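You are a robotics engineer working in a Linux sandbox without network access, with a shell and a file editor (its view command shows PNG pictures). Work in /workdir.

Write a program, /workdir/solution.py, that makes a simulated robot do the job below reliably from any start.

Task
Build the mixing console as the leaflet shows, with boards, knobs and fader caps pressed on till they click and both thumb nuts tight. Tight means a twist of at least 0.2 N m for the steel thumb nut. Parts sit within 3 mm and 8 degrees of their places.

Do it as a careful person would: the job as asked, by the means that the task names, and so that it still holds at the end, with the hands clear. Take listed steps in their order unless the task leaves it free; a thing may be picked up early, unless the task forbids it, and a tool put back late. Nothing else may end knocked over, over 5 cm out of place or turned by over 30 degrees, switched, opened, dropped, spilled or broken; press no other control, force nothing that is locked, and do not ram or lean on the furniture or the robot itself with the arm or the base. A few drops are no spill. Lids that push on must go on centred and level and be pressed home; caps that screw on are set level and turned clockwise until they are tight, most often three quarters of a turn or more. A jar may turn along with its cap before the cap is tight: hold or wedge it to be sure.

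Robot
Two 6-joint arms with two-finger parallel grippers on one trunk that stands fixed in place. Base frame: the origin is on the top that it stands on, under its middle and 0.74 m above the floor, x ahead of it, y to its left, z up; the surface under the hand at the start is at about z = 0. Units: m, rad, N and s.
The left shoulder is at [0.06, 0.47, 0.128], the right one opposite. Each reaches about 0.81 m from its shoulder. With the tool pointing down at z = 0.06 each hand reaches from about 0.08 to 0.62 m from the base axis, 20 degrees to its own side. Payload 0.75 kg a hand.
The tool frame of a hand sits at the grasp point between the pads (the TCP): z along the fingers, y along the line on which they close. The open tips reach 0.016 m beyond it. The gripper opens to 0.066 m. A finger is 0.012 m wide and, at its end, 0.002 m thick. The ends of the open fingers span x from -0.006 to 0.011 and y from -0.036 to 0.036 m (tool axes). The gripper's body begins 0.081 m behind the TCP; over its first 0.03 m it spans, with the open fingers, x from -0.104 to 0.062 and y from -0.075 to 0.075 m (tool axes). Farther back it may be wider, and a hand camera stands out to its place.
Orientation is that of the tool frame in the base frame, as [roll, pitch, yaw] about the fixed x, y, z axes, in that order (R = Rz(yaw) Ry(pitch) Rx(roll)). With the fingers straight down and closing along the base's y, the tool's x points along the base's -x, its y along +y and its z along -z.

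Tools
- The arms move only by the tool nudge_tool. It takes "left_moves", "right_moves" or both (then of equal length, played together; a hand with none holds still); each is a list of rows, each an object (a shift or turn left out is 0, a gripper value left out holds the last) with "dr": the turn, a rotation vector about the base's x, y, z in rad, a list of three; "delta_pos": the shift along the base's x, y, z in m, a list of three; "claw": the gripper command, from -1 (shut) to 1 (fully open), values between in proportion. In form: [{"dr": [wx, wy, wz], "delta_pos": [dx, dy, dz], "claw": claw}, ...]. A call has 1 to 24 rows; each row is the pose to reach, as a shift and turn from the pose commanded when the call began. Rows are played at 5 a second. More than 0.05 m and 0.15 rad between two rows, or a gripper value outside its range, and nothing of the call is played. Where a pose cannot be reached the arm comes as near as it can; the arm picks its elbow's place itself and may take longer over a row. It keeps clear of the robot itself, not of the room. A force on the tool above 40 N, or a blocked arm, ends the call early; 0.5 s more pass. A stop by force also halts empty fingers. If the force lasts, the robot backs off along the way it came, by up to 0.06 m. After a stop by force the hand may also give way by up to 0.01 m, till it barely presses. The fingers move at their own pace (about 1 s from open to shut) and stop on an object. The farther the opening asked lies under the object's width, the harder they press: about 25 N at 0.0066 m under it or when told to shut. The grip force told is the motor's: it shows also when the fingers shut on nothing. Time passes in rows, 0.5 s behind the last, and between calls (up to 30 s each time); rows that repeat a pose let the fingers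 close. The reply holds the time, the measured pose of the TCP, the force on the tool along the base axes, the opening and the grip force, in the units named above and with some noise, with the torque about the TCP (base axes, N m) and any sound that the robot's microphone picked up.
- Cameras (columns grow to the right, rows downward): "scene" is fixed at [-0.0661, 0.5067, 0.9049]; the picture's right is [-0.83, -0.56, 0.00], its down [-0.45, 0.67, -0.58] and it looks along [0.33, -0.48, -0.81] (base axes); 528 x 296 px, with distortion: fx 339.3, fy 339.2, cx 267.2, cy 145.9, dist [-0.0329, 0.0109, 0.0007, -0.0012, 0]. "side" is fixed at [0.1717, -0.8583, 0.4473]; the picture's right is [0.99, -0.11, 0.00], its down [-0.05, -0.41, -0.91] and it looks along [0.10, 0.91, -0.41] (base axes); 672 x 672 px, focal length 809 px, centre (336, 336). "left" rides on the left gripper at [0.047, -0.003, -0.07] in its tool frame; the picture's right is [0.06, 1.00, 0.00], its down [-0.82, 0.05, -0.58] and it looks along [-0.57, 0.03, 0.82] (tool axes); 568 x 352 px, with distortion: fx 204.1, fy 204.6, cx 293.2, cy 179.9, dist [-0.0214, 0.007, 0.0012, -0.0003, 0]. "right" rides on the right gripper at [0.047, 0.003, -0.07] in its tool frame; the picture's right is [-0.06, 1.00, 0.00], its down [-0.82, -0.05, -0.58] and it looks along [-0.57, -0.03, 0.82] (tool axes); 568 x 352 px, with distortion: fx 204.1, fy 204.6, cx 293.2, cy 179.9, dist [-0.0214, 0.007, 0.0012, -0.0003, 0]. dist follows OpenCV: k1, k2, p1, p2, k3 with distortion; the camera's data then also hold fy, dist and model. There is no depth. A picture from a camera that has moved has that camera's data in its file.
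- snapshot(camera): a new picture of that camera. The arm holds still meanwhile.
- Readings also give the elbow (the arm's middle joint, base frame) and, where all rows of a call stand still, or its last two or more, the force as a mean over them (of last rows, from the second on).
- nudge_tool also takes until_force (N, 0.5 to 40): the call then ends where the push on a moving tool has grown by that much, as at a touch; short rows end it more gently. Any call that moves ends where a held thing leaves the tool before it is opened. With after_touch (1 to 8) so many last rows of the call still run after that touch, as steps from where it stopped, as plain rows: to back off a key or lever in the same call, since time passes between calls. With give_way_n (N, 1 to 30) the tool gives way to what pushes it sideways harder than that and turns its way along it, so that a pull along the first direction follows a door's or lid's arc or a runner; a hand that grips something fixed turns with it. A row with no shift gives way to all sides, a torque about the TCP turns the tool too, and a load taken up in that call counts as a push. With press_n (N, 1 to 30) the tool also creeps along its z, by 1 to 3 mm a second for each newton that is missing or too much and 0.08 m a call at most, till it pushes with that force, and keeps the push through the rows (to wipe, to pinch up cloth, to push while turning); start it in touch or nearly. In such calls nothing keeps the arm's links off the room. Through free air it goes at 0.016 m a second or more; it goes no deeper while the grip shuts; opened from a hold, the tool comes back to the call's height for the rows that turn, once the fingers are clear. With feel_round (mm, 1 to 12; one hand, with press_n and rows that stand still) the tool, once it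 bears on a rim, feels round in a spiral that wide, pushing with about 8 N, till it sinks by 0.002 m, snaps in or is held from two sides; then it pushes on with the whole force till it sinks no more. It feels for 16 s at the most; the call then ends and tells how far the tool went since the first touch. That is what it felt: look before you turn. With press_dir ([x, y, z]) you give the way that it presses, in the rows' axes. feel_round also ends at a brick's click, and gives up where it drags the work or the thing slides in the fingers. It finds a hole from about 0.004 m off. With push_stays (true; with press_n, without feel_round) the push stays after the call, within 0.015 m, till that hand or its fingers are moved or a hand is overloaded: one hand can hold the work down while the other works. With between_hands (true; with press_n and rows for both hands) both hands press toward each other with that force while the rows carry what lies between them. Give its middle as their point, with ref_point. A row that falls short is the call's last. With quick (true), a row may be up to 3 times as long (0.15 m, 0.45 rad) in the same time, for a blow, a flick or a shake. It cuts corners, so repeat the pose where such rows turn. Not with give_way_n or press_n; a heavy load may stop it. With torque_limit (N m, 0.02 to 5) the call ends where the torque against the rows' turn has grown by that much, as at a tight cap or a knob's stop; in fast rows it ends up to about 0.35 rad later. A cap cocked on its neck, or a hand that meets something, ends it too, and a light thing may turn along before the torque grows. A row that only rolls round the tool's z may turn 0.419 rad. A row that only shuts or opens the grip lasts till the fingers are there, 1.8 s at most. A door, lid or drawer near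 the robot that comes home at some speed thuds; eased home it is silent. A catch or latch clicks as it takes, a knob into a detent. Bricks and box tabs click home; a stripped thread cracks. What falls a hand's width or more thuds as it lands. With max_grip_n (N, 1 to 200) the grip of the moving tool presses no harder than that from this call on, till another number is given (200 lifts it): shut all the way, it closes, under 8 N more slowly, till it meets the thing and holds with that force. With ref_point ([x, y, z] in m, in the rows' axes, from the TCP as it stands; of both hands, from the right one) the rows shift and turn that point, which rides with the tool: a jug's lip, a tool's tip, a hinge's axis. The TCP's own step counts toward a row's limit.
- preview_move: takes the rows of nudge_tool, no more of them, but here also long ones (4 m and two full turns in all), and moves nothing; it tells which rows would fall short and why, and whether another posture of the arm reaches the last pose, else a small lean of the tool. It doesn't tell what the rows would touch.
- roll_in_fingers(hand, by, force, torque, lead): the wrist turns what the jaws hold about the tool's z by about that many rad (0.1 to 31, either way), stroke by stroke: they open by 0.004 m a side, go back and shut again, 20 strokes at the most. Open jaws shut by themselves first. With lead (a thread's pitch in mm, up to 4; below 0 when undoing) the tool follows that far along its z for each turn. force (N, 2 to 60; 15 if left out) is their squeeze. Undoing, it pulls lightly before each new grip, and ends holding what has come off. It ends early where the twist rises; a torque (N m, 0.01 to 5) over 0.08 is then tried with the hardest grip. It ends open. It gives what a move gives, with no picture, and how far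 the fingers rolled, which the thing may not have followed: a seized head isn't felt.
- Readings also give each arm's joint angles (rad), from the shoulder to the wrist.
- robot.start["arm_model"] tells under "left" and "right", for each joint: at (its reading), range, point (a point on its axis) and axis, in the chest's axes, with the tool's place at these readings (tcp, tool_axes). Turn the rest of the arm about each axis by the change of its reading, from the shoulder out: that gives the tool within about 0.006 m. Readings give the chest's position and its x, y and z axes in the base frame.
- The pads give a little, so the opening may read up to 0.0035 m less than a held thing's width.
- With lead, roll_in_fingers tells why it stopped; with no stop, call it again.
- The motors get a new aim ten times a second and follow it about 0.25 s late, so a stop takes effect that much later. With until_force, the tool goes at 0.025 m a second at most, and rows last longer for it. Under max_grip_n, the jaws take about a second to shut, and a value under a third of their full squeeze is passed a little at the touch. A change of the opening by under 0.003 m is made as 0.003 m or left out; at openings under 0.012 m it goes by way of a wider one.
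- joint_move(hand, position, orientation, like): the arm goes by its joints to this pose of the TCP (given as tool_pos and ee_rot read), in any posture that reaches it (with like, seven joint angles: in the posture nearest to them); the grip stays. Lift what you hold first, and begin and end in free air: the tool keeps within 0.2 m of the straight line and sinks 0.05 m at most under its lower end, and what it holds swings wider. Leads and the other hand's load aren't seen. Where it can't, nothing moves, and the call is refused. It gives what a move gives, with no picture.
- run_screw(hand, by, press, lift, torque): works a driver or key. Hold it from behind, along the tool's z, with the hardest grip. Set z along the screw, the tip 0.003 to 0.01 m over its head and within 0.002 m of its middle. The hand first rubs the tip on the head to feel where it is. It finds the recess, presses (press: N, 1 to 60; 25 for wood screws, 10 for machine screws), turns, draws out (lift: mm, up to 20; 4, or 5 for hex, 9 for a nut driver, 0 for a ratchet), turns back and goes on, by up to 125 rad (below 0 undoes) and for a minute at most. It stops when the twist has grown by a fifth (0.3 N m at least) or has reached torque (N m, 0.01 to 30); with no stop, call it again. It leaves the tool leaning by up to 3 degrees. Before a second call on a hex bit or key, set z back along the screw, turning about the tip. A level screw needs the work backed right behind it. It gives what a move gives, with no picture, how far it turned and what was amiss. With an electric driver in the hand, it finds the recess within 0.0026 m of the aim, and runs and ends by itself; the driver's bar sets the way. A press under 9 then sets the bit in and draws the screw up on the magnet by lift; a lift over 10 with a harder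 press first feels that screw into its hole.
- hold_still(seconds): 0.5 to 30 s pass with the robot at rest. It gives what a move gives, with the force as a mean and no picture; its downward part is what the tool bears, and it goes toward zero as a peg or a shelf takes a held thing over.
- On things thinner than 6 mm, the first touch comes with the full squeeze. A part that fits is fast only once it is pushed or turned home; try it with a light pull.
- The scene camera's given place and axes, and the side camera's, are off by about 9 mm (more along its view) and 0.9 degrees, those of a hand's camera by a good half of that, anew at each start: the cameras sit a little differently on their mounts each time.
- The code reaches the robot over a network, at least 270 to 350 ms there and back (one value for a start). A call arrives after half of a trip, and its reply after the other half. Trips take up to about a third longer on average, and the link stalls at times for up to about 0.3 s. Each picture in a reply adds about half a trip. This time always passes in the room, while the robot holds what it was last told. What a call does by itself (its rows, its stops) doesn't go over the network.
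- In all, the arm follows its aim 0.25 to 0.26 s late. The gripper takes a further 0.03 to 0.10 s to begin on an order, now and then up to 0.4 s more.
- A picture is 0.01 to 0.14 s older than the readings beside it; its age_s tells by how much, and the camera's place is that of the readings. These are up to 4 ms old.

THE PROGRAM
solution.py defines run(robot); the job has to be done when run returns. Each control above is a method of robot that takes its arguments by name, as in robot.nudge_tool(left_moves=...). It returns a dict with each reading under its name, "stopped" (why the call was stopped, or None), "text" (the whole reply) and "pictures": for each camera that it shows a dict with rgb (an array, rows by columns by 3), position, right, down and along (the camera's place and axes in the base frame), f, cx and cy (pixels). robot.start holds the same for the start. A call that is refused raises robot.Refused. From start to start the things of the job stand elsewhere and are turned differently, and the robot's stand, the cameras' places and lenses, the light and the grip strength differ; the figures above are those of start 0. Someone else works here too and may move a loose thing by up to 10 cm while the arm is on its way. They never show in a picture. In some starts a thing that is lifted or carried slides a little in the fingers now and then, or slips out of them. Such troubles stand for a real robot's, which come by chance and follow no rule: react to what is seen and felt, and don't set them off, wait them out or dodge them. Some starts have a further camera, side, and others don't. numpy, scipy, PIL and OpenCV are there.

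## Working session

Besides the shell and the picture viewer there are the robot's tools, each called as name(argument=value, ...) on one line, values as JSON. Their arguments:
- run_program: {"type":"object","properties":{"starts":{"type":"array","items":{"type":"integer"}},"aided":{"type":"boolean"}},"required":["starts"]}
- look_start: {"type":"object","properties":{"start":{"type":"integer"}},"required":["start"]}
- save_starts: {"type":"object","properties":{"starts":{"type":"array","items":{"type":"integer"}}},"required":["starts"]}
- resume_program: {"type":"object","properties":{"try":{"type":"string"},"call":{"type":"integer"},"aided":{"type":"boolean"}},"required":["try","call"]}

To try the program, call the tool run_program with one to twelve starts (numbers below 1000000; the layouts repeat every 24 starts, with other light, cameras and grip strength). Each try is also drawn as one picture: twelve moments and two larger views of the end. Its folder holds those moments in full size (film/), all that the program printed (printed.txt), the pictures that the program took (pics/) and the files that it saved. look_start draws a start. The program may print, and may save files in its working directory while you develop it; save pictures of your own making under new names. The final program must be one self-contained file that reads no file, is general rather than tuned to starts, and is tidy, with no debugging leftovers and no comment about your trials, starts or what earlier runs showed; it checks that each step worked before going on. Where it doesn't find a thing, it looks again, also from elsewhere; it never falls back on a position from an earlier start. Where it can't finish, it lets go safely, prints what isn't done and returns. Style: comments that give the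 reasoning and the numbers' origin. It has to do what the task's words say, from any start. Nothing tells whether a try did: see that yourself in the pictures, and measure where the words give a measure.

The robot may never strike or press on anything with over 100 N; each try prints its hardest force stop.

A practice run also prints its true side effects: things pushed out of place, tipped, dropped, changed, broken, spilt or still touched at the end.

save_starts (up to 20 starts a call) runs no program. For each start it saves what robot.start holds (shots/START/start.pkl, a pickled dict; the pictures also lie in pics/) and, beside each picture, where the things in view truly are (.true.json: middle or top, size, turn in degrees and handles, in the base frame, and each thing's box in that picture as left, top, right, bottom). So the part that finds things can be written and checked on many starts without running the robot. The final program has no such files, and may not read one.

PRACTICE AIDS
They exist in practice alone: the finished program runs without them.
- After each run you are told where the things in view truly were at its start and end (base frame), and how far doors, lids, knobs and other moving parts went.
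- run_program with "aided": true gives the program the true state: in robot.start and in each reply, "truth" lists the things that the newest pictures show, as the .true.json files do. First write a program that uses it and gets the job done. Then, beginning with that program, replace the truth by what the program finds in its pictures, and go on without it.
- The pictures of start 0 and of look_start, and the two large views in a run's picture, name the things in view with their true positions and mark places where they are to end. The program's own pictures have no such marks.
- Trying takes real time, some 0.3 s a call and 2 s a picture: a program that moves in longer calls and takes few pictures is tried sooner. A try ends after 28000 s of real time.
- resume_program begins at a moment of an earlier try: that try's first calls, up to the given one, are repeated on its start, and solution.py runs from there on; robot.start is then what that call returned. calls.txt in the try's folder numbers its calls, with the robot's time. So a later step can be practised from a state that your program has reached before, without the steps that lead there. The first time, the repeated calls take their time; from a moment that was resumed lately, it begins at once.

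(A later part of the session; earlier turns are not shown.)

```bash
cd /workdir; cat src/k_plan.py
```

```text
# ---------------------------------------------------------------------------
# Choosing arm, grip and way, by reach and by room for the hand.
# ---------------------------------------------------------------------------

# The hand behind its fingers (mm, tool axes; middles and half sizes): the
# fingers' rails, the block opposite the camera, the camera, the wrist.
HAND_BOXES = np.array([[[0, 0, -115], [38, 75, 34]], [[-60, 0, -118], [58, 27, 34]],
                       [[48, 0, -92], [22, 25, 32]], [[0, 0, -180], [40, 40, 50]]]) * MM
# The robot's own post with its pole, and the feet of the arms.
STAND = Shape([cylinder(0, 0, 98, 0, 70, BLACK)] + [cylinder(60, y, 215, 0, 25, BLACK) for y in (470, -470)]
              + [cylinder(-0.1 * z, 0, 44, z, z + 15, BLACK) for z in range(70, 400, 30)]
              + [cylinder(60, y, 130, z, z + 20, BLACK) for y in (470, -470) for z in range(25, 160, 40)])
HAND_CORNERS = np.array([middle + half * signs for middle, half in HAND_BOXES
                         for signs in itertools.product((1, -1), repeat=3)])
SIDE_LIMIT = 0.59  # beyond the feet there may be a wall, or other people's things
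FOOT_CLEARANCE = 0.125  # of a rising part, from an arm's axis
TRAVEL_HEIGHT = 0.068  # under a carried part: the console is 55 mm high at its handles
OVERVIEW_HEIGHT = 0.12  # of an empty hand's TCP: a whole board shows from there
APPROACH = 0.03  # the last of the way to a grip or a seat is straight down
LEANS = (0, -12, 12, -22, 22, -32, 32)  # degrees, about the line on which the fingers close
MOST_LEANS = (-41, 34)  # at which the camera, or the block opposite it, still clears the table
# The frame is the tool's pose in the part's. A makeshift only serves to lay the part somewhere handier.
Grip = collections.namedtuple("Grip", "name frame width cost makeshift")
Plan = collections.namedtuple("Plan", "cost arm grip opening end")


def tool_at(tip, yaw=0.0, lean=0.0):
    """The tool's pose from where its fingertips are. A lean leaves the pads upright."""
    return pose(tip, turn(UP * yaw) @ DOWN @ turn([0, lean, 0])) @ pose(-UP * TIP)


def grips_of(part):
    """The pads touch near their tips, so those reach far down: a part then pivots least."""
    round_about = range(0, 360, 30)
    # For each way to grip: the tips' place (mm), the width there (mm), the yaws, a cost.
    ways = {"meter": [((0, 0, 8), 48, (90, 270), 0), ((0, 0, 8), 29.8, (0, 180), 0.4)],
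            # By the fader's body, near the middle; or else by the potentiometer.
            "board": [((0, 6, 4.5), 12, (90, 270), 0), ((0, SHAFT_Y - 1, 4.5), 13.7, (90, 270), 0.4)],
            # At a handle's inner post the plate's weight has no lever to pivot it between the pads.
            "plate": [((x, 0, 9), 10.5, (90, 270), 0) for x, _ in HANDLES],
            "cap": [((0, 0, 4), 13.8, (90, 270), 0), ((0, 0, 4), 21.9, (0, 180), 0.15)],
            "knob": [((0, 0, 5), 18, round_about, 0)],
            "nut": [((0, 0, 5), 24.2, round_about, 0)]}[part.kind]
    # A leaning tip's lower corner dips, so it is set a little higher.
    return [Grip((tip, yaw, lean), tool_at((tip + UP * abs(lean) / 25) * MM, yaw * DEG, lean * DEG), width * MM,
                 cost + (lean / 30) ** 2, cost > 0.3 or abs(lean) > 25)
            for tip, width, yaws, cost in ways for yaw in yaws for lean in LEANS]


def tumbled_grips(part, leans, spin):
    """Grips round the middle of a tumbled part, with the pads on the axis that it has tilted about."""
    middle, width = apply(part.rest, part.shape.middle[0]), np.ptp(apply(part.rest, part.shape.corners)[:, 0])
    middle[2] = max(middle[2], 8.4 * MM)  # so that the tips' lower corners clear the table
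    return [Grip((yaw, lean), spin @ inverse(part.rest) @ tool_at(middle, yaw * DEG, lean * DEG) @ pose(UP * 5 * MM),
                 width, (lean / 60) ** 2, True) for yaw in (90, 270) for lean in leans]


def box_distance(points, middle, half):
    beyond = np.abs(points - middle) - half
    return (norm(np.maximum(beyond, 0)) + np.minimum(beyond.max(axis=-1), 0)).min(initial=1.0)


def overhead(arm, tool):
    """The pose above a tool pose at which the hand, or the part in it, passes over everything."""
    lack = OVERVIEW_HEIGHT - tool[2, 3]
    if arm.held:
        shape = arm.held.shape  # a long part dips if it pivots
        lack = TRAVEL_HEIGHT + 0.13 * shape.radius - apply(tool @ arm.held.frame, shape.corners)[:, 2].min()
    return arm.within_reach(raised(tool, max(0, lack)), 0.08)


def turns_of(frame, period):
    """The poses in which a thing of some period looks as it does in frame."""
    return [frame @ pose(yaw=yaw) for yaw in np.arange(0, 2 * np.pi - DEG, max(period, 30 * DEG))]


class Planner:
    """Plans among the things as they lie now; part is the one that is to be moved."""

    def __init__(self, arms, parts, part=None):
        self.arms, self.part, self.efforts = arms, part, {}
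        self.points = np.vstack([STAND.skin] + [apply(other.pose, other.shape.skin)
                                                for other in parts if other.found and other is not part])
        self.tall = self.points[self.points[:, 2] > 0.045]
        # Where the leaflet stands at the far side of the table, a wall may be right behind it.
        far = self.tall[:, 0].max() - 0.02
        self.limits = np.array([max(far, 0.62) if far > 0.45 else np.inf, SIDE_LIMIT])

    def wall_room(self, points):
        return (self.limits - np.abs(points[:, :2])).min()

    def foot_room(self, frame):
        """How far the part, at some pose, is from the arms' feet."""
        skin = apply(frame, self.part.shape.skin)
        return min(norm((skin - arm.shoulder)[:, :2]).min() for arm in self.arms) - FOOT_CLEARANCE

    def finger_room(self, tool, opening):
        """Distance to the nearest thing. Each finger widens from its tip as FINGER_EDGES tell."""
        x, y, z = apply(inverse(tool), self.points[norm(self.points - tool[:3, 3]) < 0.1]).T
        back, out = np.minimum(TIP - z, 0.08), np.abs(y) - opening / 2
        return np.max([-back, x - 9 * MM - 0.2 * back, -x - 5 * MM - 0.365 * back,
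                       out - 2 * MM - 0.44 * back, 0.1 * back - out], axis=0).min(initial=1.0)

    def hand_room(self, arm, tool):
        corners = apply(tool, HAND_CORNERS)
        lowest = corners[:, 2].min()
        points = apply(inverse(tool), self.tall if lowest > 0.05 else self.points)
        # The forearm runs from the wrist towards the shoulder, about level.
        wrist = apply(tool, -UP * WRIST_TO_TOOL)
        towards = arm.shoulder - wrist
        forearm = apply(inverse(pose(wrist, yaw=np.arctan2(towards[1], towards[0]))), self.tall)
        return min(box_distance(points[:, None], *HAND_BOXES.transpose(1, 0, 2)),
                   box_distance(forearm[self.tall[:, 2] > 0.17], [0.1, 0, 0], [0.1, 0.025, 0.025]),
                   self.wall_room(corners), 2 * (lowest - 0.01))

    def effort(self, arm, tool, opening):
        """What speaks against working at a pose: 0 if nothing, 1 if it is tight, inf if it can't be."""
        key = arm.hand, round(opening, 4), (tool.round(4) + 0.0).tobytes()
        if key not in self.efforts:
            self.efforts[key] = np.inf
            margin = min(arm.margin(tool), arm.margin(raised(tool, APPROACH)))
            if margin > 0.02:
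                # The robot keeps the middles of its fingers 0.14 m from the middle of its foot.
                middles = apply(tool, [[0, side * (opening / 2 + 9 * MM), -0.04] for side in (1, -1)])
                body = norm(middles - arm.shoulder * [1, 1, 0] - [0.01, 0, 0.03]).min() - 0.14
                fingers, hand = self.finger_room(tool, opening), self.hand_room(arm, tool)
                if fingers > -2 * MM and hand > -5 * MM and body > 0:
                    bend = arm.angles_for(tool)[2] - LEAST_BEND  # a nearly straight elbow moves in jumps
                    rooms = np.array([margin / 0.3, bend / 0.6, fingers / (4 * MM), hand / 0.025, body / 0.02])
                    self.efforts[key] = np.maximum(1 - rooms, 0) ** 2 @ [1, 4, 1.5, 2, 2]
        return self.efforts[key]

    def carry(self, start, ends, grips=None):
        """The best way for one arm to take the part from a pose to one of some others."""
        best = Plan(np.inf, None, None, None, None)
        grips = grips or [grip for grip in grips_of(self.part) if not grip.makeshift]
        for arm, grip in itertools.product(self.arms, grips):
            tool = start @ grip.frame
            # Between close neighbours the fingers open less wide.
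            cost, opening = min((self.effort(arm, tool, grip.width + spare) + extra, grip.width + spare)
                                for spare, extra in ((14 * MM, 0), (8 * MM, 0.2)))
            cost += grip.cost + 0.3 * self.part.failures[arm.hand, grip.name]
            if cost < best.cost:
                roll = arm.angles_for(tool)[5]
                for index, end in enumerate(ends):
                    total = cost + self.effort(arm, end @ grip.frame, grip.width + 8 * MM)
                    if total < best.cost:
                        total += 0.02 * abs(roll) + 0.05 * abs(arm.angles_for(end @ grip.frame)[5] - roll)
                        best = min(best, Plan(total, arm, grip, opening, index), key=lambda plan: plan.cost)
        return best

    def table_room(self, frame, points):
        """How far the part, lying at some pose, is from what stands on the table under some points."""
        shape = self.part.shape
        return box_distance(apply(inverse(frame), points * [1, 1, 0]), shape.centre, shape.high - shape.centre)

    def way_out(self):
        """The shift along the table that takes the part clear of an arm's foot; mostly none."""
        def cost(shift):
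            frame = pose(shift) @ self.part.pose
            room = self.table_room(frame, self.points[len(STAND.skin):])
            return max(0, -self.foot_room(frame)) + 2 * max(0, 3 * MM - room) + 0.1 * norm(shift)

        lengths = np.arange(0, 0.05, 0.01) if self.foot_room(self.part.pose) < -3 * MM else [0]
        return min((turn(UP * angle * DEG) @ [length, 0, 0] for length in lengths for angle in range(0, 360, 30)), key=cost)

    def free_places(self, yaw, enough=0.035):
        """A dozen poses on the table where the part has room, roomy ones between the arms first."""
        options, result = [], []
        for place in grid([0.07, -0.3], [0.35, 0.3], 0.02).reshape(-1, 3):
            near = self.points[norm(self.points[:, :2] - place[:2]) < self.part.shape.radius + enough]
            for turned in np.arange(0, min(self.part.period, np.pi), np.pi / 4):
                frame = pose(place, yaw=yaw + turned)
                room = self.table_room(frame, near)
                if room > 0.01:
                    options.append((min(room, enough) - 0.1 * norm(place - [0.21, 0, 0]) - MM * turned, frame))
        for _, frame in sorted(options, key=lambda option: -option[0]):
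            if len(result) < 12 and all(norm((frame - other)[:3, 3]) > 0.05 for other in result):
                result.append(frame)
        return result

    def relay(self, start, ends):
        """The best way to lay the part down between the arms, for a second grip: a plan and that pose."""
        best, place = Plan(np.inf, None, None, None, None), None
        for free in self.free_places(yaw_of(ends[0])):
            for stop in turns_of(free, np.pi)[:1 + (self.part.period > np.pi)]:
                stops = turns_of(stop, self.part.period)
                first = self.carry(start, stops, grips_of(self.part))
                if first.cost < best.cost:
                    cost = first.cost + self.carry(stop, ends).cost
                    if cost < best.cost:
                        best, place = first._replace(cost=cost), stops[first.end]
        return best, place

    def righting(self):
        """The best way to turn a tumbled part back: a plan and the pose to let it go in.

        It is taken with the hand leaning far one way, and let go with the hand leaning the other way;
        the rest of a quarter turn it tips by itself. If there is no room for that, it is moved as it lies.
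        """
        part, best, place = self.part, Plan(np.inf, None, None, None, None), None
        places = [frame for free in self.free_places(0, 0.11)[:4] for frame in turns_of(free, DEG)]
        spins = turns_of(np.eye(4), part.period if part.rest[2, 2] < -0.5 else 2 * np.pi)
        for angle, leans, extra in ((np.ptp(MOST_LEANS), MOST_LEANS, 0), (0, LEANS, 4)):
            rest = part.shape.resting(turn([-angle * DEG, 0, 0]) @ part.rest[:3, :3])
            for spin in spins:
                ends = [frame @ rest @ inverse(spin) for frame in places]
                plan = self.carry(part.pose, ends, tumbled_grips(part, leans, spin)) if extra < best.cost else best
                if plan.cost + extra < best.cost:
                    best, place = plan._replace(cost=plan.cost + extra), ends[plan.end]
        return best, place

    def viewpoint(self, arm, spot, height, leans=(5, -12, 25)):
        """A tool pose that has a spot in the part of the picture above the fingers."""
        options = []
        for lean, aside in itertools.product(leans, (0, -0.25, 0.25, -0.5, 0.5)):
            # That part's middle is 11 degrees off the tool's axis.
            eye = spot + height * np.array([np.tan((lean - 11) * DEG), aside * np.sign(arm.shoulder[1] - spot[1]), 1])
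            tool = pose(eye, DOWN @ turn([0, lean * DEG, 0])) @ pose(-arm.camera.frame[:3, 3])
            if norm((tool[:3, 3] - arm.shoulder)[:2]) > 0.18:  # nearer to its shoulder the arm swings wildly
                options.append((self.effort(arm, tool, FULL_OPENING) + abs(lean - leans[0]) / 100 + abs(aside) / 2, tool))
        cost, tool = min(options, key=lambda option: option[0], default=(np.inf, None))
        return tool if cost < np.inf else None

    def way_room(self, arm, stops):
        room = 1.0
        for start, end in zip(stops, stops[1:]):
            start, end = arm.angles_for(start), arm.angles_for(end)
            way = None if start is None or end is None else way_between(start, end, 12)
            if way is None:
                return -1.0
            for angles in way:
                tool = arm.base.frame @ forward(angles + arm.joints.errors)[0]
                room = min(room, self.hand_room(arm, tool), self.finger_room(tool, arm.opening),
                           0.008 + 0.1 * arm.margin(tool))
                if arm.held:
                    shape, frame = arm.held.shape, tool @ arm.held.frame
                    room = min(room, box_distance(apply(inverse(frame), self.tall), shape.centre, shape.high - shape.centre),
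                               self.wall_room(apply(frame, shape.corners)), self.foot_room(frame) + 0.02)
        return room

    def route(self, arm, start, goal):
        """Stops from one high pose to another: straight, or by a roomier spot where the hand turns."""
        enough = min(0.018, self.way_room(arm, [start, start]), self.way_room(arm, [goal, goal])) - 0.004
        best, middle = (self.way_room(arm, [start, goal]), [goal]), (start[:3, 3] + goal[:3, 3]) / 2
        offsets = sorted(itertools.product((0, -0.07, 0.07, -0.14, 0.14), (0, -0.08, 0.08), (0, 0.08)), key=norm)
        for offset in offsets:
            stops = [pose(middle + offset, start[:3, :3]), pose(middle + offset, goal[:3, :3]), goal]
            if best[0] < enough and min(map(arm.margin, stops[:2])) > 0:
                best = max(best, (self.way_room(arm, [start] + stops), stops), key=lambda pair: pair[0])
        if best[0] < min(0, enough) - 0.01:
            raise Setback(f"the {arm.hand} hand has no free way")
        note("  route", best[0] * 1e3, enough * 1e3, len(best[1])) if len(best[1]) > 1 or best[0] < 0.01 else None  #DEV
        return best[1]
```

```bash
cd /workdir; cat src/l_work.py
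```

```text
# ---------------------------------------------------------------------------
# Looking round, picking up and putting down. One arm works at a time.
# ---------------------------------------------------------------------------

# Spots that cover the table within the arms' reach: a picture from 0.27 m
# shows a strip 0.17 m deep and 0.6 m wide.
SPOTS = np.array([[x, y, 0] for y in (-0.25, 0.25) for x in np.linspace(0.49, -0.05, 7)])
HIGH_VIEW = 0.37  # from there the whole case shows, and the fingers clear the leaflet
CLOSE_VIEW = 0.13  # from there a nut's collar is 3 pixels high


class Worker:
    def __init__(self, robot):
        self.link, belief = Link(robot), Belief()
        self.arms = [Arm(self.link, belief, hand) for hand in HANDS]
        self.sight = Sight(self.link, belief)
        self.parts, self.parked = self.sight.parts, set()
        self.case, self.leaflet, self.plate = self.parts[:3]

    def planner(self, part=None):
        return Planner(self.arms, self.parts, part)

    # Getting about

    def fly(self, arm, goal, opening):
        start = overhead(arm, arm.tool.pose)
        if start[2, 3] > arm.tool.pose[2, 3] + 8 * MM:
            arm.move(start, 0.02)
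        for stop in self.planner(arm.held).route(arm, start, overhead(arm, goal)):
            arm.move(stop, opening=None if arm.held else opening)

    def park(self, arm):
        if arm not in self.parked:
            self.fly(arm, tool_at(arm.shoulder * [1, 0.87, 0] + [0.23, 0, 0.23]), FULL_OPENING)
            self.parked.add(arm)

    def travel(self, arm, goal, opening=FULL_OPENING):
        """Takes the other arm out of the way, and this one to above a pose."""
        for other in self.arms:
            if other is not arm:
                self.park(other)
        self.parked.discard(arm)
        self.fly(arm, goal, opening)

    # Looking round

    def search(self, wanted, near=None, height=0.27, only=None, rounds=3):
        """Looks from spot after spot, each round from other places, till the wanted things are found."""
        for wider, farther, higher in ((1, 0, 0), (1.4, 0.045, 0.02), (0.4, 0.02, 0.05))[:rounds]:
            spots = SPOTS * [1, wider, 1] + [farther, 0, 0]
            if near is not None:
                close = near * [1, 1, 0] + np.outer(np.add((0, 0.09, -0.09), farther), [1, 0, 0])
                spots = np.vstack([close, spots[np.argsort(norm(spots - near))]])
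            for spot in spots:
                if all(part.found for part in wanted):
                    return True
                arm = min(self.arms, key=lambda arm: norm(arm.shoulder - spot))
                tool = self.planner().viewpoint(arm, spot, height + higher)
                note("SEARCH", spot * 100, height, tool is not None, [p.name for p in wanted if not p.found][:6])  #DEV
                if tool is not None:
                    self.travel(arm, tool)
                    self.sight.take_stock(arm, self.sight.snap(arm), only)
        return all(part.found for part in wanted)

    def find_case(self):
        for arm in self.arms:
            self.sight.take_stock(arm, self.sight.snap(arm, calibrate=True), [self.case])
        # Till the leaflet is found the hands stay higher than it is, or over the case.
        if not self.search([self.case], np.array([0.3, 0, 0]), HIGH_VIEW, [self.case]):
            raise Setback("the case wasn't found")
        # Seen with the hand turned two ways, the case tells each arm's errors.
        for arm in sorted(self.arms, key=lambda arm: norm(arm.tool.pose[:3, 3] - self.case.place)):
            side = np.sign(arm.shoulder[1])
            for yaw, opening in ((0, 0.04), (-1.2 * side, FULL_OPENING)):
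                self.travel(arm, tool_at(self.case.place + [0.02, 0.07 * side, 0.14], yaw), opening)
                self.sight.take_stock(arm, self.sight.snap(arm, calibrate=True), [self.case])

    def survey(self):
        """One look round. What it misses is searched for when it is needed."""
        self.search([self.leaflet], apply(self.case.pose, [0.01, 0.2, 0]), HIGH_VIEW, [self.case, self.leaflet])
        self.search(self.parts[2:], rounds=1)

    def inspect(self, arm, part):
        """Checks from above that a loose part is still there, and how it and its neighbours lie."""
        view = self.sight.snap(arm)
        self.sight.take_stock(arm, view)
        if not part.found:
            raise Setback(f"the {part.name} is no longer there")
        self.sight.check_way_round(arm, view, part)

    # Handling

    def plan_for(self, part, ends):
        """A plan to take a part to one of the ends, or else to a stop on the table: then that too."""
        planner = self.planner(part)
        plan, stop = planner.carry(part.pose, ends), None
        if plan.cost > 1.5:
            first, place = planner.relay(part.pose, ends)
            if first.cost + 1 < plan.cost:
                plan, stop = first, place
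        if plan.arm is None:
            raise Setback(f"no arm can take the {part.name} to its place")
        note("PLAN", part.name, plan.cost, plan.arm.hand, "open", plan.opening * 1e3, "grip", plan.grip.cost, "margin", plan.arm.margin(part.pose @ plan.grip.frame), plan.arm.margin((ends[plan.end] if stop is None else stop) @ plan.grip.frame), None if stop is None else stop[:2, 3] * 1e3)  #DEV
        return plan, stop

    def go_over(self, part, ends):
        """Brings a hand over a part, planning anew as long as the part isn't as it was thought to lie."""
        for _ in range(4):
            plan, stop = self.plan_for(part, ends)
            before = part.pose
            self.travel(plan.arm, before @ plan.grip.frame)
            self.inspect(plan.arm, part)
            moved = step_between(before, part.pose)
            if norm(moved[3:]) < 0.012 and norm(moved[:3]) < 20 * DEG:
                return plan, stop
        raise Setback(f"the {part.name} doesn't stay in one place")

    def pick(self, part, plan):
        arm, grip = plan.arm, plan.grip
        part.failures[arm.hand, grip.name] += 1  # if this is needed again, another grip is preferred
        arm.set_opening(plan.opening)
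        up = (part.pose @ inverse(part.rest))[:3, 2]
        arm.move(pose(up * APPROACH) @ part.pose @ grip.frame, 0.02)
        if not self.sight.look(arm, [part])[part]:
            part.found = False
            raise Setback(f"the {part.name} isn't under the hand")
        arm.move(pose(up * 5 * MM) @ part.pose @ grip.frame, 0.006)
        arm.settle(part.pose @ grip.frame, UP * TIP, MM)
        arm.set_opening(0)
        note("  shut", arm.opening * 1e3); check(part, "shut")  #DEV
        if not -4 * MM < arm.opening - grip.width < 2 * MM:  # the pads give a little
            arm.set_opening(plan.opening)
            raise Setback(f"the fingers didn't get the {part.name}")
        part.hang_on(arm.tool)
        arm.held, part.grip = part, grip
        if part.perched:
            part.fallen = False
        else:
            part.source = part.pose
        # The pads centre it as they shut. Later it can only slide and pivot between them.
        pads = inverse(part.frame) @ pose(UP * TIP)
        part.loosen(carried(spread([6, 4, 2] if part is self.plate else [1, 1.5, 2], [0.5, 1, 0.4]), pads))
        part.leeway = carried(spread([3 if part is self.plate else 0.7, 5, 0.7], [1, 0.2, 3]), pads)
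        shift = self.planner(part).way_out()
        if shift.any():
            note("  way out", shift * 1e3)  #DEV
            arm.move(pose(shift + UP * 4 * MM) @ arm.tool.pose, 0.005, free=False)
            part.source = pose(shift) @ part.source
        arm.move(arm.within_reach(raised(arm.tool.pose, APPROACH)), 0.008)
        seen = self.sight.look(arm, [part])[part]
        self.check_hold(arm)
        if seen is False:
            raise Setback(f"the {part.name} isn't in the fingers as it should be")

    def check_hold(self, arm):
        part = arm.held
        note("  inhand", part.kind, twist_of(part.frame @ part.grip.frame) * U, part.last, arm.opening * 1e3); check(part, "held")  #DEV
        if arm.opening < 0.5 * part.grip.width:
            raise Setback(f"the {part.name} has left the fingers")

    def release(self, arm):
        """Lets go without any push left, and rises straight up."""
        arm.bear(0, UP * TIP)
        arm.held = None
        arm.set_opening(arm.opening + 9 * MM)
        arm.move(arm.within_reach(raised(arm.tool.pose, APPROACH)), 0.008)

    def put_down(self, arm, place):
        part = arm.held
        note("PUT DOWN", part.name, place[:2, 3] * 1e3)  #DEV
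        self.travel(arm, place @ inverse(part.frame))
        self.sight.look(arm, [self.case, part])
        goal = place @ inverse(part.frame)
        arm.move(raised(goal, 0.012), 0.015)
        arm.move(raised(goal, -2.5 * MM), 0.004, free=False)  # a little beyond, to be sure of touch
        part.lay_down(part.pose, 3, 2)
        self.release(arm)

    def still_holds(self, arm):
        arm.set_opening(0)
        return arm.opening > 0.5 * arm.held.grip.width

    def recover(self):
        """Gets both hands empty after a setback."""
        for arm in self.arms:
            part = arm.held
            if part and self.still_holds(arm):
                self.put_down(arm, part.source)
            elif part:
                arm.held = None
                part.lose()

    # After a fall

    def look_closely(self, part):
        """Finds a fallen part anew from near and aslant, where it shows best which way up it is."""
        planner, part.found = self.planner(), False
        for arm in sorted(self.arms, key=lambda arm: norm(arm.shoulder - part.place)):
            tool = planner.viewpoint(arm, part.place, CLOSE_VIEW, (-22, 36, -12, 25))
            if tool is not None:
                self.travel(arm, tool)
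                arm.move(tool, 0.02)
                self.sight.take_stock(arm, self.sight.snap(arm), [self.case, part])
                if part.found:
                    return
        part.mistakes.append(part.place)

    def turn_back(self, part):
        plan, stop = self.planner(part).righting()
        if plan.arm is None:
            raise Setback(f"no arm can take the {part.name} as it lies")
        note("RIGHTING", part.name, tilt_of(part.rest) / DEG, tilt_of(stop) / DEG, plan.cost, plan.arm.hand, plan.grip.name, stop[:3, 3] * 1e3)  #DEV
        self.travel(plan.arm, part.pose @ plan.grip.frame)
        self.pick(part, plan)
        self.put_down(plan.arm, stop)

    def lay_back(self, part):
        """Takes a part off the things that it has fallen on, and back to where it lay."""
        plan, stop = self.go_over(part, [part.source])
        part.source = part.source if stop is None else stop
        self.pick(part, plan)
        self.put_down(plan.arm, part.source)

    def get_ready(self, part):
        """Makes sure that a part is found, and lies level and the right way up."""
        for _ in range(8):
            if not self.search([part], part.place if part.place.any() else None):
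                part.failures["search"] += 1
                raise Setback(f"the {part.name} wasn't found")
            if part.perched and part.place[2] > 4 * MM:
                self.lay_back(part)
            elif part.perched:
                part.fallen = False
            elif part.fallen:
                self.look_closely(part)
            if part.found and part.upright:
                return
            if part.found:
                self.turn_back(part)
        raise Setback(f"the {part.name} can't be set upright")
```

```bash
cd /workdir; cat src/m_job.py
```

```text
# ---------------------------------------------------------------------------
# Building the console.
# ---------------------------------------------------------------------------

# How far above its seat a part meets the frame, pins, stud, shaft or lever that guide it.
ENTRIES = {"meter": 5.7 * MM, "board": 9 * MM, "plate": 20 * MM, "nut": 12 * MM, "knob": 12 * MM, "cap": 10 * MM}
# Pushes (N) that are tried in turn till a part clicks.
PUSHES = {"board": (14, 20, 26), "knob": (16, 20, 25), "cap": (10, 15, 22)}
NUT_LEVEL = 36  # a nut drops this far down its stud before the thread takes it
PITCH = 1 * MM  # of the M6 studs
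STROKE = 5.0  # rad: the last joint has 6.1
NUT_CLEAR, NUT_LIGHT = 0.036, 0.0215  # openings round the 24 mm nut: free of it, and pressing with 10 N
TIGHT = 0.2  # N m, as asked
ROLL_FRICTION = 0.045  # N m: the most that the last joint reads when it turns freely
# Where else (mm) a part is offered when it lands on top of its guide.
PECKS = 0.8 * np.array([(0, 0), (1, 0), (-1, 0), (0, 1), (0, -1), (1, 1), (-1, -1), (1, -1), (-1, 1),
                        (2, 0), (-2, 0), (0, 2), (0, -2)])


class Seat:
    """Where a part belongs: a place (mm) in the frame of the case or of a board."""

    def __init__(self, name, kind, base, place, colour=None):
        self.name, self.kind, self.colour, self.base = name, kind, colour, base
        self.frame, self.entry = pose(np.array(place) * MM), ENTRIES[kind]
        self.part, self.fast, self.done = None, False, False
        self.proofs = 0  # readings in which its nut has stood the twist

    @property
    def pose(self):
        return self.base.pose @ self.frame

    def offset(self, part):
        return twist_of(inverse(self.pose) @ part.pose)


class Builder(Worker):
    def __init__(self, robot):
        super().__init__(robot)
        case, boards = self.case, [part for part in self.parts if part.kind == "board"]
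        # In the leaflet's order.
        self.seats = [Seat("meter", "meter", case, (0, METER_Y, FLOOR))]
        self.seats += [Seat(f"{colour} board", "board", case, (x, BOARD_Y, BOARD_LEVEL), colour)
                       for colour, x in LANES.items()]
        self.seats.append(Seat("faceplate", "plate", case, (0, 0, PLATE_LEVEL)))
        self.seats += [Seat(f"{where} thumb nut", "nut", case, (*stud, NUT_LEVEL))
                       for where, stud in zip(("front", "rear"), STUDS)]
        self.seats += [Seat(f"{board.colour} board's knob", "knob", board, (0, SHAFT_Y, 20)) for board in boards]
        self.seats += [Seat(f"{board.colour} fader cap", "cap", board, (0, LEVER_Y, 20), board.colour) for board in boards]

    def fetch(self, seat):
        """Gets a part for a seat into a hand that can put it there, and returns that arm."""
        parts = [part for part in self.parts if part.loose and (part.kind, part.colour) == (seat.kind, seat.colour)]
        # One that has fallen comes first, as it may lie in the way.
        part = min(parts, key=lambda part: (part.failures["search"], not part.fallen, not part.found,
                                            norm(part.place - seat.pose[:3, 3])))
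        self.get_ready(part)
        if part is self.plate:
            self.press_again(("board",))
        for _ in range(3):
            frames = turns_of(seat.frame, part.period)
            plan, stop = self.go_over(part, [seat.base.pose @ frame for frame in frames])
            self.pick(part, plan)
            if stop is None:
                seat.frame = frames[plan.end]
                return plan.arm
            self.put_down(plan.arm, stop)
        raise Setback(f"the {part.name} can't be brought within reach of its place")

    def look_at_console(self, arm, part):
        seen = self.sight.look(arm, [self.case, part])
        if arm.held:
            self.check_hold(arm)
        if seen[self.case] is False:
            self.case.found = False
            raise Setback("the console isn't where it was")
        return seen[part]

    def insert(self, arm, seat):
        """Offers the held part to its guide with a light touch, at places a little apart, till it sinks."""
        part = arm.held

        def goal(height, shift=(0, 0)):
            tool = raised(seat.pose, height) @ inverse(part.frame)
            return stepped(tool, np.r_[0, 0, 0, tool[:2, :2] @ shift * MM, 0])

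        if part is self.plate:
            # It hides the case, so first it is held too far across: then the case's end shows.
            across = 0.5 * (seat.pose - goal(0))[:3, 3] * [1, 1, 0]
            self.travel(arm, pose(across) @ goal(0))
            self.look_at_console(arm, part)
        self.travel(arm, goal(0))
        self.look_at_console(arm, part)
        arm.move(goal(seat.entry + 0.012), 0.01)
        self.look_at_console(arm, part)
        for shift in PECKS:
            point = part.frame[:3, 3]
            arm.settle(goal(seat.entry + 4 * MM, shift), point, 0.35 * MM, part.shape.radius * (part.period > DEG))
            before = arm.tool.pose[:3, :2].T @ ((part.place - seat.pose[:3, 3]) * [1e3, 1e3, 0])  #DEV
            arm.creep(arm.miss(goal(seat.entry - 7 * MM, shift), point), point, free=False)
            note("  PECK", part.kind, shift, before, seat.offset(part) * U, arm.tool.pose[:3, :2].T @ ((part.place - seat.pose[:3, 3]) * [1e3, 1e3, 0]))  #DEV
            sunk = max(seat.entry - 4 * MM, seat.entry / 2)
            if seat.offset(part)[5] < sunk:
                self.look_at_console(arm, part)
                note("  sunk?", seat.offset(part) * U)  #DEV
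                if seat.offset(part)[5] < sunk and tilt_of(part.pose) < 6 * DEG:
                    return
            arm.creep(np.r_[0, 0, 0, 0, 0, seat.entry + 4 * MM - seat.offset(part)[5]], point, free=False)
            self.look_at_console(arm, part)
            if tilt_of(part.pose) > 2 * DEG:
                arm.move(goal(seat.entry + 0.01), 0.005)
        raise Setback(f"the {part.name} doesn't go in")

    def lower(self, arm, seat):
        """Slides the held part down its guide as far as it goes freely."""
        part = arm.held
        for _ in range(4):
            height = seat.offset(part)[5]
            if height < 2 * MM:
                return
            arm.move(raised(arm.tool.pose, -min(height + MM, 7 * MM)), 0.0025, free=False)
            note("  lower", seat.offset(part) * U, arm.force)  #DEV
            if seat.offset(part)[5] > height - MM:
                return

    def rub_in(self, arm, seat):
        """The faceplate has 1 mm of play between the cheeks. Rubbed to and fro, an end that lies on one slips in."""
        part = arm.held
        away = -np.sign(part.grip.frame[0, 3])
        for width in (2, 3, 4):
            for shift in (width, -width, 0):
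                miss = apply(seat.pose, np.array([away * shift, 0, -2]) * MM) - part.place
                arm.move(pose(miss) @ arm.tool.pose, 0.0025, free=False)
                note("  rub", shift, seat.offset(part) * U, arm.force)  #DEV
            if seat.offset(part)[5] < 0.5 * MM:
                return

    def press(self, arm, point, forces, clicks):
        """Presses harder and harder till the count of clicks has grown."""
        for force in forces:
            if self.link.clicks <= clicks:
                arm.bear(force, point)
                note("  press", force, arm.force, arm.tool.pose[:3, 3] * 1e3, self.link.clicks)  #DEV

    def put_in(self, seat):
        arm = self.fetch(seat)
        part, clicks = arm.held, self.link.clicks
        try:
            self.insert(arm, seat)
            self.lower(arm, seat)
        except Setback:
            # A small part that slips out right over its seat may drop into it; the check below tells.
            if part is self.plate or norm(seat.offset(part)[3:5]) > 6 * MM or self.still_holds(arm):
                raise
        if part is self.plate:
            self.rub_in(arm, seat)
        # From here on the part stays in the console, whatever happens to the grip.
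        seat.part, point, part.leeway, arm.held = part, part.frame[:3, 3], None, None
        part.reset(seat.frame, spread(0.3, 0.3), seat.base)
        try:
            self.press(arm, point, PUSHES.get(part.kind, ()) * (arm.opening > 0.5 * part.grip.width), clicks)
        finally:
            self.release(arm)
        seat.fast = self.link.clicks > clicks and part.kind in PUSHES
        self.check_seat(arm, seat)

    def check_seat(self, arm, seat):
        part = seat.part
        self.travel(arm, arm.tool.pose)
        part.leeway = spread([3, 3, 1], [1.5, 1.5, 4])
        seen = self.look_at_console(arm, part)
        note("SEATED", seat.name, seen, seat.fast, seat.offset(part) * U); check(part, "seated")  #DEV
        part.leeway = None
        if not seen and not seat.fast:
            seat.part = None
            part.lose()
            raise Setback(f"the {part.name} isn't in its place")

    def hand_over(self, seat, tip, opening):
        """Brings the handier arm upright over a point (mm) of a seat. Returns it, and the tool's pose there."""
        planner, frames = self.planner(seat.part), [tool_at(np.array(tip) * MM, yaw * DEG) for yaw in range(0, 360, 30)]

        def cost(option):
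            arm, tool = option[0], seat.pose @ option[1]
            effort = planner.effort(arm, tool, opening)
            return effort if effort == np.inf else effort + 0.05 * abs(arm.angles_for(tool)[5]) + 0.1 * (arm in self.parked)

        arm, frame = min(itertools.product(self.arms, frames), key=cost)
        self.travel(arm, seat.pose @ frame)
        self.look_at_console(arm, seat.part)
        arm.move(raised(seat.pose @ frame, APPROACH), 0.015, opening)
        self.look_at_console(arm, seat.part)
        return arm, frame

    def press_on_top(self, seat):
        """Presses with the shut fingertips, which can't slide as a grip can."""
        tip = {"board": (0, 6, 12.6), "knob": (0, 0, 17), "cap": (0, 0, 12.5)}[seat.kind]
        arm, frame = self.hand_over(seat, tip, 0)
        clicks = self.link.clicks
        arm.move(raised(seat.pose @ frame, 0.014), 0.005)
        arm.settle(raised(seat.pose @ frame, 0.008), UP * TIP, 0.7 * MM)
        arm.creep(arm.miss(seat.pose @ frame, UP * TIP), UP * TIP, free=False)
        self.press(arm, UP * TIP, (15, 22, 28, 33), clicks)
        arm.bear(0, UP * TIP)
        seat.fast |= self.link.clicks > clicks
        self.check_seat(arm, seat)

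    @property
    def popped(self):
        return self.link.clicks < sum(seat.fast and seat.kind in PUSHES for seat in self.seats)

    def press_again(self, kinds):
        """A knock has been heard to loosen some parts, so one after the other is pressed till as many have clicked."""
        for seat in self.seats:
            if seat.done and seat.kind in kinds and self.popped:
                self.press_on_top(seat)

    def hard_stroke(self, arm):
        """Turns a nut on with the hardest grip, in small steps. Returns the twist that it stood after each.

        Where the pads slip over the knurls, the twist swells and fades every 30 degrees.
        """
        arm.set_opening(0)
        twists, width = [], arm.opening
        # A shrinking opening means that the nut is rolling off the pads' edge.
        while len(twists) < 11 and max(twists, default=0) < 2 * TIGHT and arm.opening > width - 1.3 * MM:
            arm.roll(3 * DEG, 0.1, None)
            twists.append(arm.twist)
        note("  HARD", np.array(twists) * 100)  #DEV
        return twists

    def tighten(self, seat):
        """Spins a nut down with a light grip, which slips before the case can turn along; then twists it tight."""
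        nut, snug = seat.part, False
        arm, frame = self.hand_over(seat, (0, 0, 5), NUT_CLEAR)
        save_state(self, "tighten")  #DEV
        arm.move(raised(seat.pose @ frame, 5 * MM), 0.006)
        for _ in range(13):
            arm.roll(-STROKE / 2 - arm.joints.readings[5], 0.4, NUT_CLEAR)
            self.look_at_console(arm, nut)
            note("  nut", seat.offset(nut) * U); check(nut); check(self.case)  #DEV
            tip = apply(seat.pose, UP * (seat.offset(nut)[5] + (2.5 if snug else 4.5) * MM))
            arm.settle(tool_at(tip, yaw_of(arm.tool.pose[:3, :3] @ DOWN)), UP * TIP, 0.4 * MM)
            if snug:
                twists = self.hard_stroke(arm)
                # Single readings scatter by 0.02 N m, so the twist has to show in two strokes.
                seat.proofs += min(2, np.greater(twists, TIGHT + ROLL_FRICTION).sum())
                snug, seat.fast = max(twists) > 0.6 * TIGHT, seat.proofs >= 4
                if seat.fast:
                    break
            else:
                before = arm.joints.readings[5]
                snug = arm.roll(STROKE, 0.4, NUT_LIGHT, torque_limit=TIGHT / 2) or arm.twist > 0.6 * TIGHT
                nut.frame = raised(nut.frame, (before - arm.joints.readings[5]) / (2 * np.pi) * PITCH)
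                nut.loosen(spread(0, [0, 0, 0.3]))
        self.release(arm)
        self.check_seat(arm, seat)

    def fill(self, seat):
        if not self.search([self.case], self.case.place, HIGH_VIEW):
            raise Setback("the console wasn't found")
        if seat.part is None:
            self.put_in(seat)
        if not seat.fast and seat.kind in PUSHES:
            self.press_on_top(seat)
        if not seat.fast and seat.kind == "nut":
            save_state(self, "nut on")  #DEV
            self.tighten(seat)
        if not seat.fast and seat.kind not in ("meter", "plate"):
            raise Setback(f"the {seat.name} isn't fast")
        self.sight.join(seat.part, self.case)
        seat.done = True

    def persist(self, step, *arguments):
        """Tries a step again after each setback, some times at most."""
        for _ in range(6):
            try:
                self.recover()
                step(*arguments)
                return True
            except Setback as setback:
                note("SETBACK", setback); save_state(self, "setback")  #DEV
                print(f"Setback: {setback}.")
        return False

    def build(self):
        if self.case.found or self.persist(self.find_case) and self.persist(self.survey):  #DEV
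#REL        if self.persist(self.find_case) and self.persist(self.survey):
            for seat in self.seats:
                if not seat.done: note("SEAT", seat.name); save_state(self, seat.name)  #DEV
                # The parts under the faceplate have to be in before it goes on, and it before the rest.
                if not seat.done and not self.persist(self.fill, seat) and seat.kind in ("meter", "board", "plate"):
                    break
            self.persist(self.press_again, ("knob", "cap"))
        for arm in self.arms:
            self.persist(self.park, arm)
        missing = [seat.name for seat in self.seats if not seat.done] + ["a part that came loose again"] * self.popped
        print(f"Not done: {', '.join(missing)}." if missing else "The console is built.")


def run(robot):
    Builder(robot).build()
```

```bash
cd /workdir; cat nt; cat xs; cat dev/dbg.py | head -150; cat cfg.json
```

```text
#!/bin/bash
# nt run.start from to [grep pattern] : notes between two call numbers
d=$(ls -d /workdir/runs/$(printf %03d ${1%%.*})_start${1##*.}); awk -v a=$2 -v b=$3 '/^\[/{n=substr($1,2)+0} n>=a&&n<=b' $d/notes.txt | grep -E "${4:-.}" | sed -E 's/^\[([0-9]+) [0-9]+s\] +/\1 /; s/ +/ /g; s/\[ /[/g; s/ \]/]/g' | cut -c1-${W:-200}
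#!/bin/bash
W=150 ./nt $1 0 9999 ' X drop|found (nut|knob|.* cap)|SETB|SEAT|RIGHT|CRASH|route' | sed -E 's/\(\[[-0-9]+, [-0-9]+, 24\], [-0-9.]+, 0\), //; s/CHECK found //; s/true-est//; s/yaw [-0-9.]+ [-0-9.]+ //; s/\.[0-9]*//g' | tr '\n' ';'


# ---- development helpers ----
import os, pickle, time, traceback, io, sys, json, types
np.set_printoptions(precision=1, suppress=True, linewidth=220)
cv2.setNumThreads(1)
U = np.r_[[1 / DEG] * 3, [1e3] * 3]
class DBG: tried = collections.deque(maxlen=200); n = 0; truth = None; t = 0; fits = []; cands = []; moves = []; stop_at = None; setbacks = 0; limit = 3
def note(*a):
    print(f"[{DBG.n} {DBG.t:.0f}s]", *[round(float(x), 2) if isinstance(x, (float, np.floating)) else x for x in a], file=open("notes.txt", "a"))
def show(view, sc=2):
    im = cv2.resize(view.rgb, None, fx=sc, fy=sc, interpolation=cv2.INTER_CUBIC)
    for p, f in DBG.fits:
        if not hasattr(f, 'dev'): continue
        px, ac = f.dev['edges'].locate(view, f.frame)
        for p, m in zip(px, f.dev['matched']): cv2.circle(im, tuple(int(v) for v in np.rint(((p + .5) * sc - .5) * 8)), 7, (0, 255, 255) if m else (255, 0, 255), -1, cv2.LINE_AA, 3)
    os.makedirs('ov', exist_ok=True); cv2.imwrite(f'ov/{DBG.n}.jpg', im[..., ::-1])
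    note('  look', *[f"{p.name} {f.share:.2f}/{f.count} {norm(f.moved[3:]) * 1e3:.1f};" for p, f in DBG.fits if f.count])
    if DBG.cands: note('  cands', *[f"{n} {s:.2f}/{sh:.2f}/{c} {at * 100};" for n, s, sh, c, at in (DBG.cands if len(DBG.cands) < 30 else sorted(DBG.cands, key=lambda c: -c[2])[:30])])
    DBG.fits, DBG.cands = [], []
class Spy:
    def __init__(s, robot): s.r = robot; s.start = robot.start; s.Refused = robot.Refused; DBG.truth = robot.start.get('truth')
    def __getattr__(s, name):
        def f(**k):
            r = getattr(s.r, name)(**k); DBG.n += 1; DBG.t = r.get('time_s', DBG.t)
            if r.get('truth'): DBG.truth = r['truth']
            with open('log.pk', 'ab') as o: pickle.dump((DBG.n, name, k, r), o)
            return r
        return f
def kind_of(n):
    for k, v in (('case', 'case'), ('face', 'plate'), ('board', 'board'), ('meter', 'meter'), ('cap', 'cap'), ('knob', 'knob'), ('nut', 'nut')):
        if k in n: return v, (n.split()[0] if v in ('board', 'cap') else None)
def true_pose(t):
    T = pose([t['centre'][0], t['centre'][1], t['foot_top_z'][0]], yaw=t['yaw'] * DEG)
    return T @ pose([0, -.0015, 0]) if 'case' in t['name'] else T
def check(part, tag=''):
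    if not DBG.truth: return
    c = apply(part.pose, part.shape.centre + ([0, .0015, 0] if part.kind == 'case' else 0))
    T = [t for t in DBG.truth if kind_of(t['name']) == (part.kind, part.colour)]
    if not T: return
    t = min(T, key=lambda t: norm(t['centre'] - c))
    note('  CHECK', tag, part.name, 'est', c * 1e3, 'true-est', (t['centre'] - c) * 1e3, 'yaw', yaw_of(part.pose) / DEG, t['yaw'], 'tilt', tilt_of(part.pose) / DEG, t['tilt'])
def said(r):
    keys = ('time_s', 'left_', 'right_', 'chest', 'left joints', 'right joints')
    note('  SAID', r['stopped'], '|', ' / '.join(l for l in r['text'].split('\n') if l and not l.startswith(keys))[:600], {k: v for k, v in r.items() if not k.startswith(keys) and k not in ('text', 'pictures', 'truth', 'stopped')})
def trail(a, r):
    if r['stopped'] or r.get('heard') or 'short' in r['text']: said(r)
class Pk(pickle.Pickler):
    def persistent_id(s, o):
        if type(o) is Spy: return 'robot'
        if isinstance(o, type) and globals().get(o.__name__) is o and o is not Rotation: return o.__name__
class Stop(BaseException): pass
def save_state(job, tag):
    os.makedirs('st', exist_ok=True)
    with open(f'st/{DBG.n}.pk', 'wb') as f: Pk(f).dump(job)
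    open('/workdir/states.txt', 'a').write(json.dumps([DBG.t, DBG.last, os.getcwd(), DBG.n, tag]) + '\n')
    pickle.dump(DBG.moves, open('moves.pk', 'wb'))
    DBG.setbacks += tag == 'setback'
    if tag == DBG.stop_at or DBG.setbacks > DBG.limit: raise Stop()
def load_state(path, robot):
    class Un(pickle.Unpickler):
        def persistent_load(s, i): return robot if i == 'robot' else globals()[i]
    job = Un(open(path, 'rb')).load()
    for a in job.arms:
        if a.picture_offsets and a.picture_offsets[0].ndim == 1: a.picture_offsets = []
    return job
def run(robot):
    robot = Spy(robot); DBG.last = None; cfg = json.load(open('/workdir/cfg.json')); DBG.stop_at = cfg.get('stop_at'); DBG.limit = cfg.get('limit', 3)
    pickle.dump(robot.start, open('start.pk', 'wb'))
    try:
        if robot.start.get('time_s', 1) > 0.5:
            job = load_state(cfg['state'], robot); DBG.n = int(os.path.basename(cfg['state'])[:-3]); exec(cfg.get('fix', ''), dict(globals(), job=job))
        else: job = Builder(robot)
        if hasattr(type(robot.r), 'mock'): robot.r.mock(job, globals())
        job.build()
    except Stop: pass
    except Exception: note('CRASH', traceback.format_exc()); print('CRASH', traceback.format_exc()[-300:])
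    note('END cpu', time.process_time()); pickle.dump(DBG.moves, open('moves.pk', 'wb'))
Part.last = None; Part.fallen = False; Part.mistakes = []
{"state":"/workdir/runs/030_start87/st/182.pk","limit":6,"fix":"job.link.clicks=4;KIND=\"plate\";DROPS=[(1,(0,-60)),(1,(-10,-120)),(1,(0,-30))]\nfor p in job.parts:\n if p.kind==\"nut\": p.shape=nut_shape(); p.mistakes=[]\nexec(open(\"/workdir/dev/xd.py\").read());exec(open(\"/workdir/dev/xe.py\").read())"}
```

```bash
cd /workdir; ls runs/035_start87 | head; for r in runs/030_* runs/03[345]*; do echo -n "$r "; for k in meter board plate nut knob cap; do echo -n "$k $(cat $r/notes.txt 2>/dev/null | grep -c "PECK $k") "; done; echo; done
```

```text
calls.txt
film
film.png
log.pk
moves.pk
notes.txt
ov
pics
printed.txt
solution.py
runs/030_start73 meter 1 board 4 plate 1 nut 2 knob 4 cap 6 
runs/030_start74 meter 3 board 4 plate 1 nut 2 knob 6 cap 4 
runs/030_start76 meter 1 board 4 plate 1 nut 3 knob 5 cap 8 
runs/030_start77 meter 1 board 4 plate 1 nut 3 knob 4 cap 6 
runs/030_start78 meter 1 board 5 plate 1 nut 3 knob 17 cap 4 
runs/030_start80 meter 1 board 4 plate 1 nut 2 knob 5 cap 4 
runs/030_start81 meter 1 board 5 plate 1 nut 3 knob 6 cap 4 
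runs/030_start83 meter 1 board 4 plate 1 nut 3 knob 4 cap 4 
runs/030_start84 meter 1 board 4 plate 1 nut 2 knob 4 cap 4 
runs/030_start85 meter 5 board 5 plate 1 nut 2 knob 4 cap 4 
runs/030_start86 meter 1 board 4 plate 1 nut 3 knob 5 cap 5 
runs/030_start87 meter 1 board 4 plate 1 nut 1 knob 0 cap 0 
runs/033_start77 meter 0 board 0 plate 0 nut 0 knob 0 cap 0 
runs/034_start77 meter 0 board 0 plate 0 nut 10 knob 0 cap 0 
runs/035_start87 meter 0 board 0 plate 2 nut 2 knob 1 cap 1 
```

```bash
cd /workdir; ./mk '{"limit":6}'; time ./mockall
```

```text
0 ok [794 [rb, n] r2 | 1 ok [573 [] r3 | 2 ok [601 [rb] r4 | 3 ok [575 [] r2 | 4 ok [633 [rb, bb, n] r3 | 5 ok [612 [rb, n] r2 | 6 ok [602 [n] r5 | 7 ok [573 [] r2 | 8 ok [620 [rb, n] r4 | 9 ok [648 [m, rb, n] r7 | 10 ok [598 [n] r2 | 11 ok [591 [n] r2 | 12 ok [599 [n] r3 | 13 ok [573 [] r3 | 14 ok [575 [] r2 | 15 ok [594 [n] r2 | 16 ok [594 [n] r3 | 17 ok [579 [] r3 | 18 ok [569 [] r2 | 19 ok [616 [rb, n] r4 | 20 ok [631 [rb, n] r7 | 21 ok [576 [] r2 | 22 ok [615 [rb, n] r3 | 23 ok [587 [] r7 | 

real	3m44.268s
user	7m0.769s
sys	0m1.560s
```

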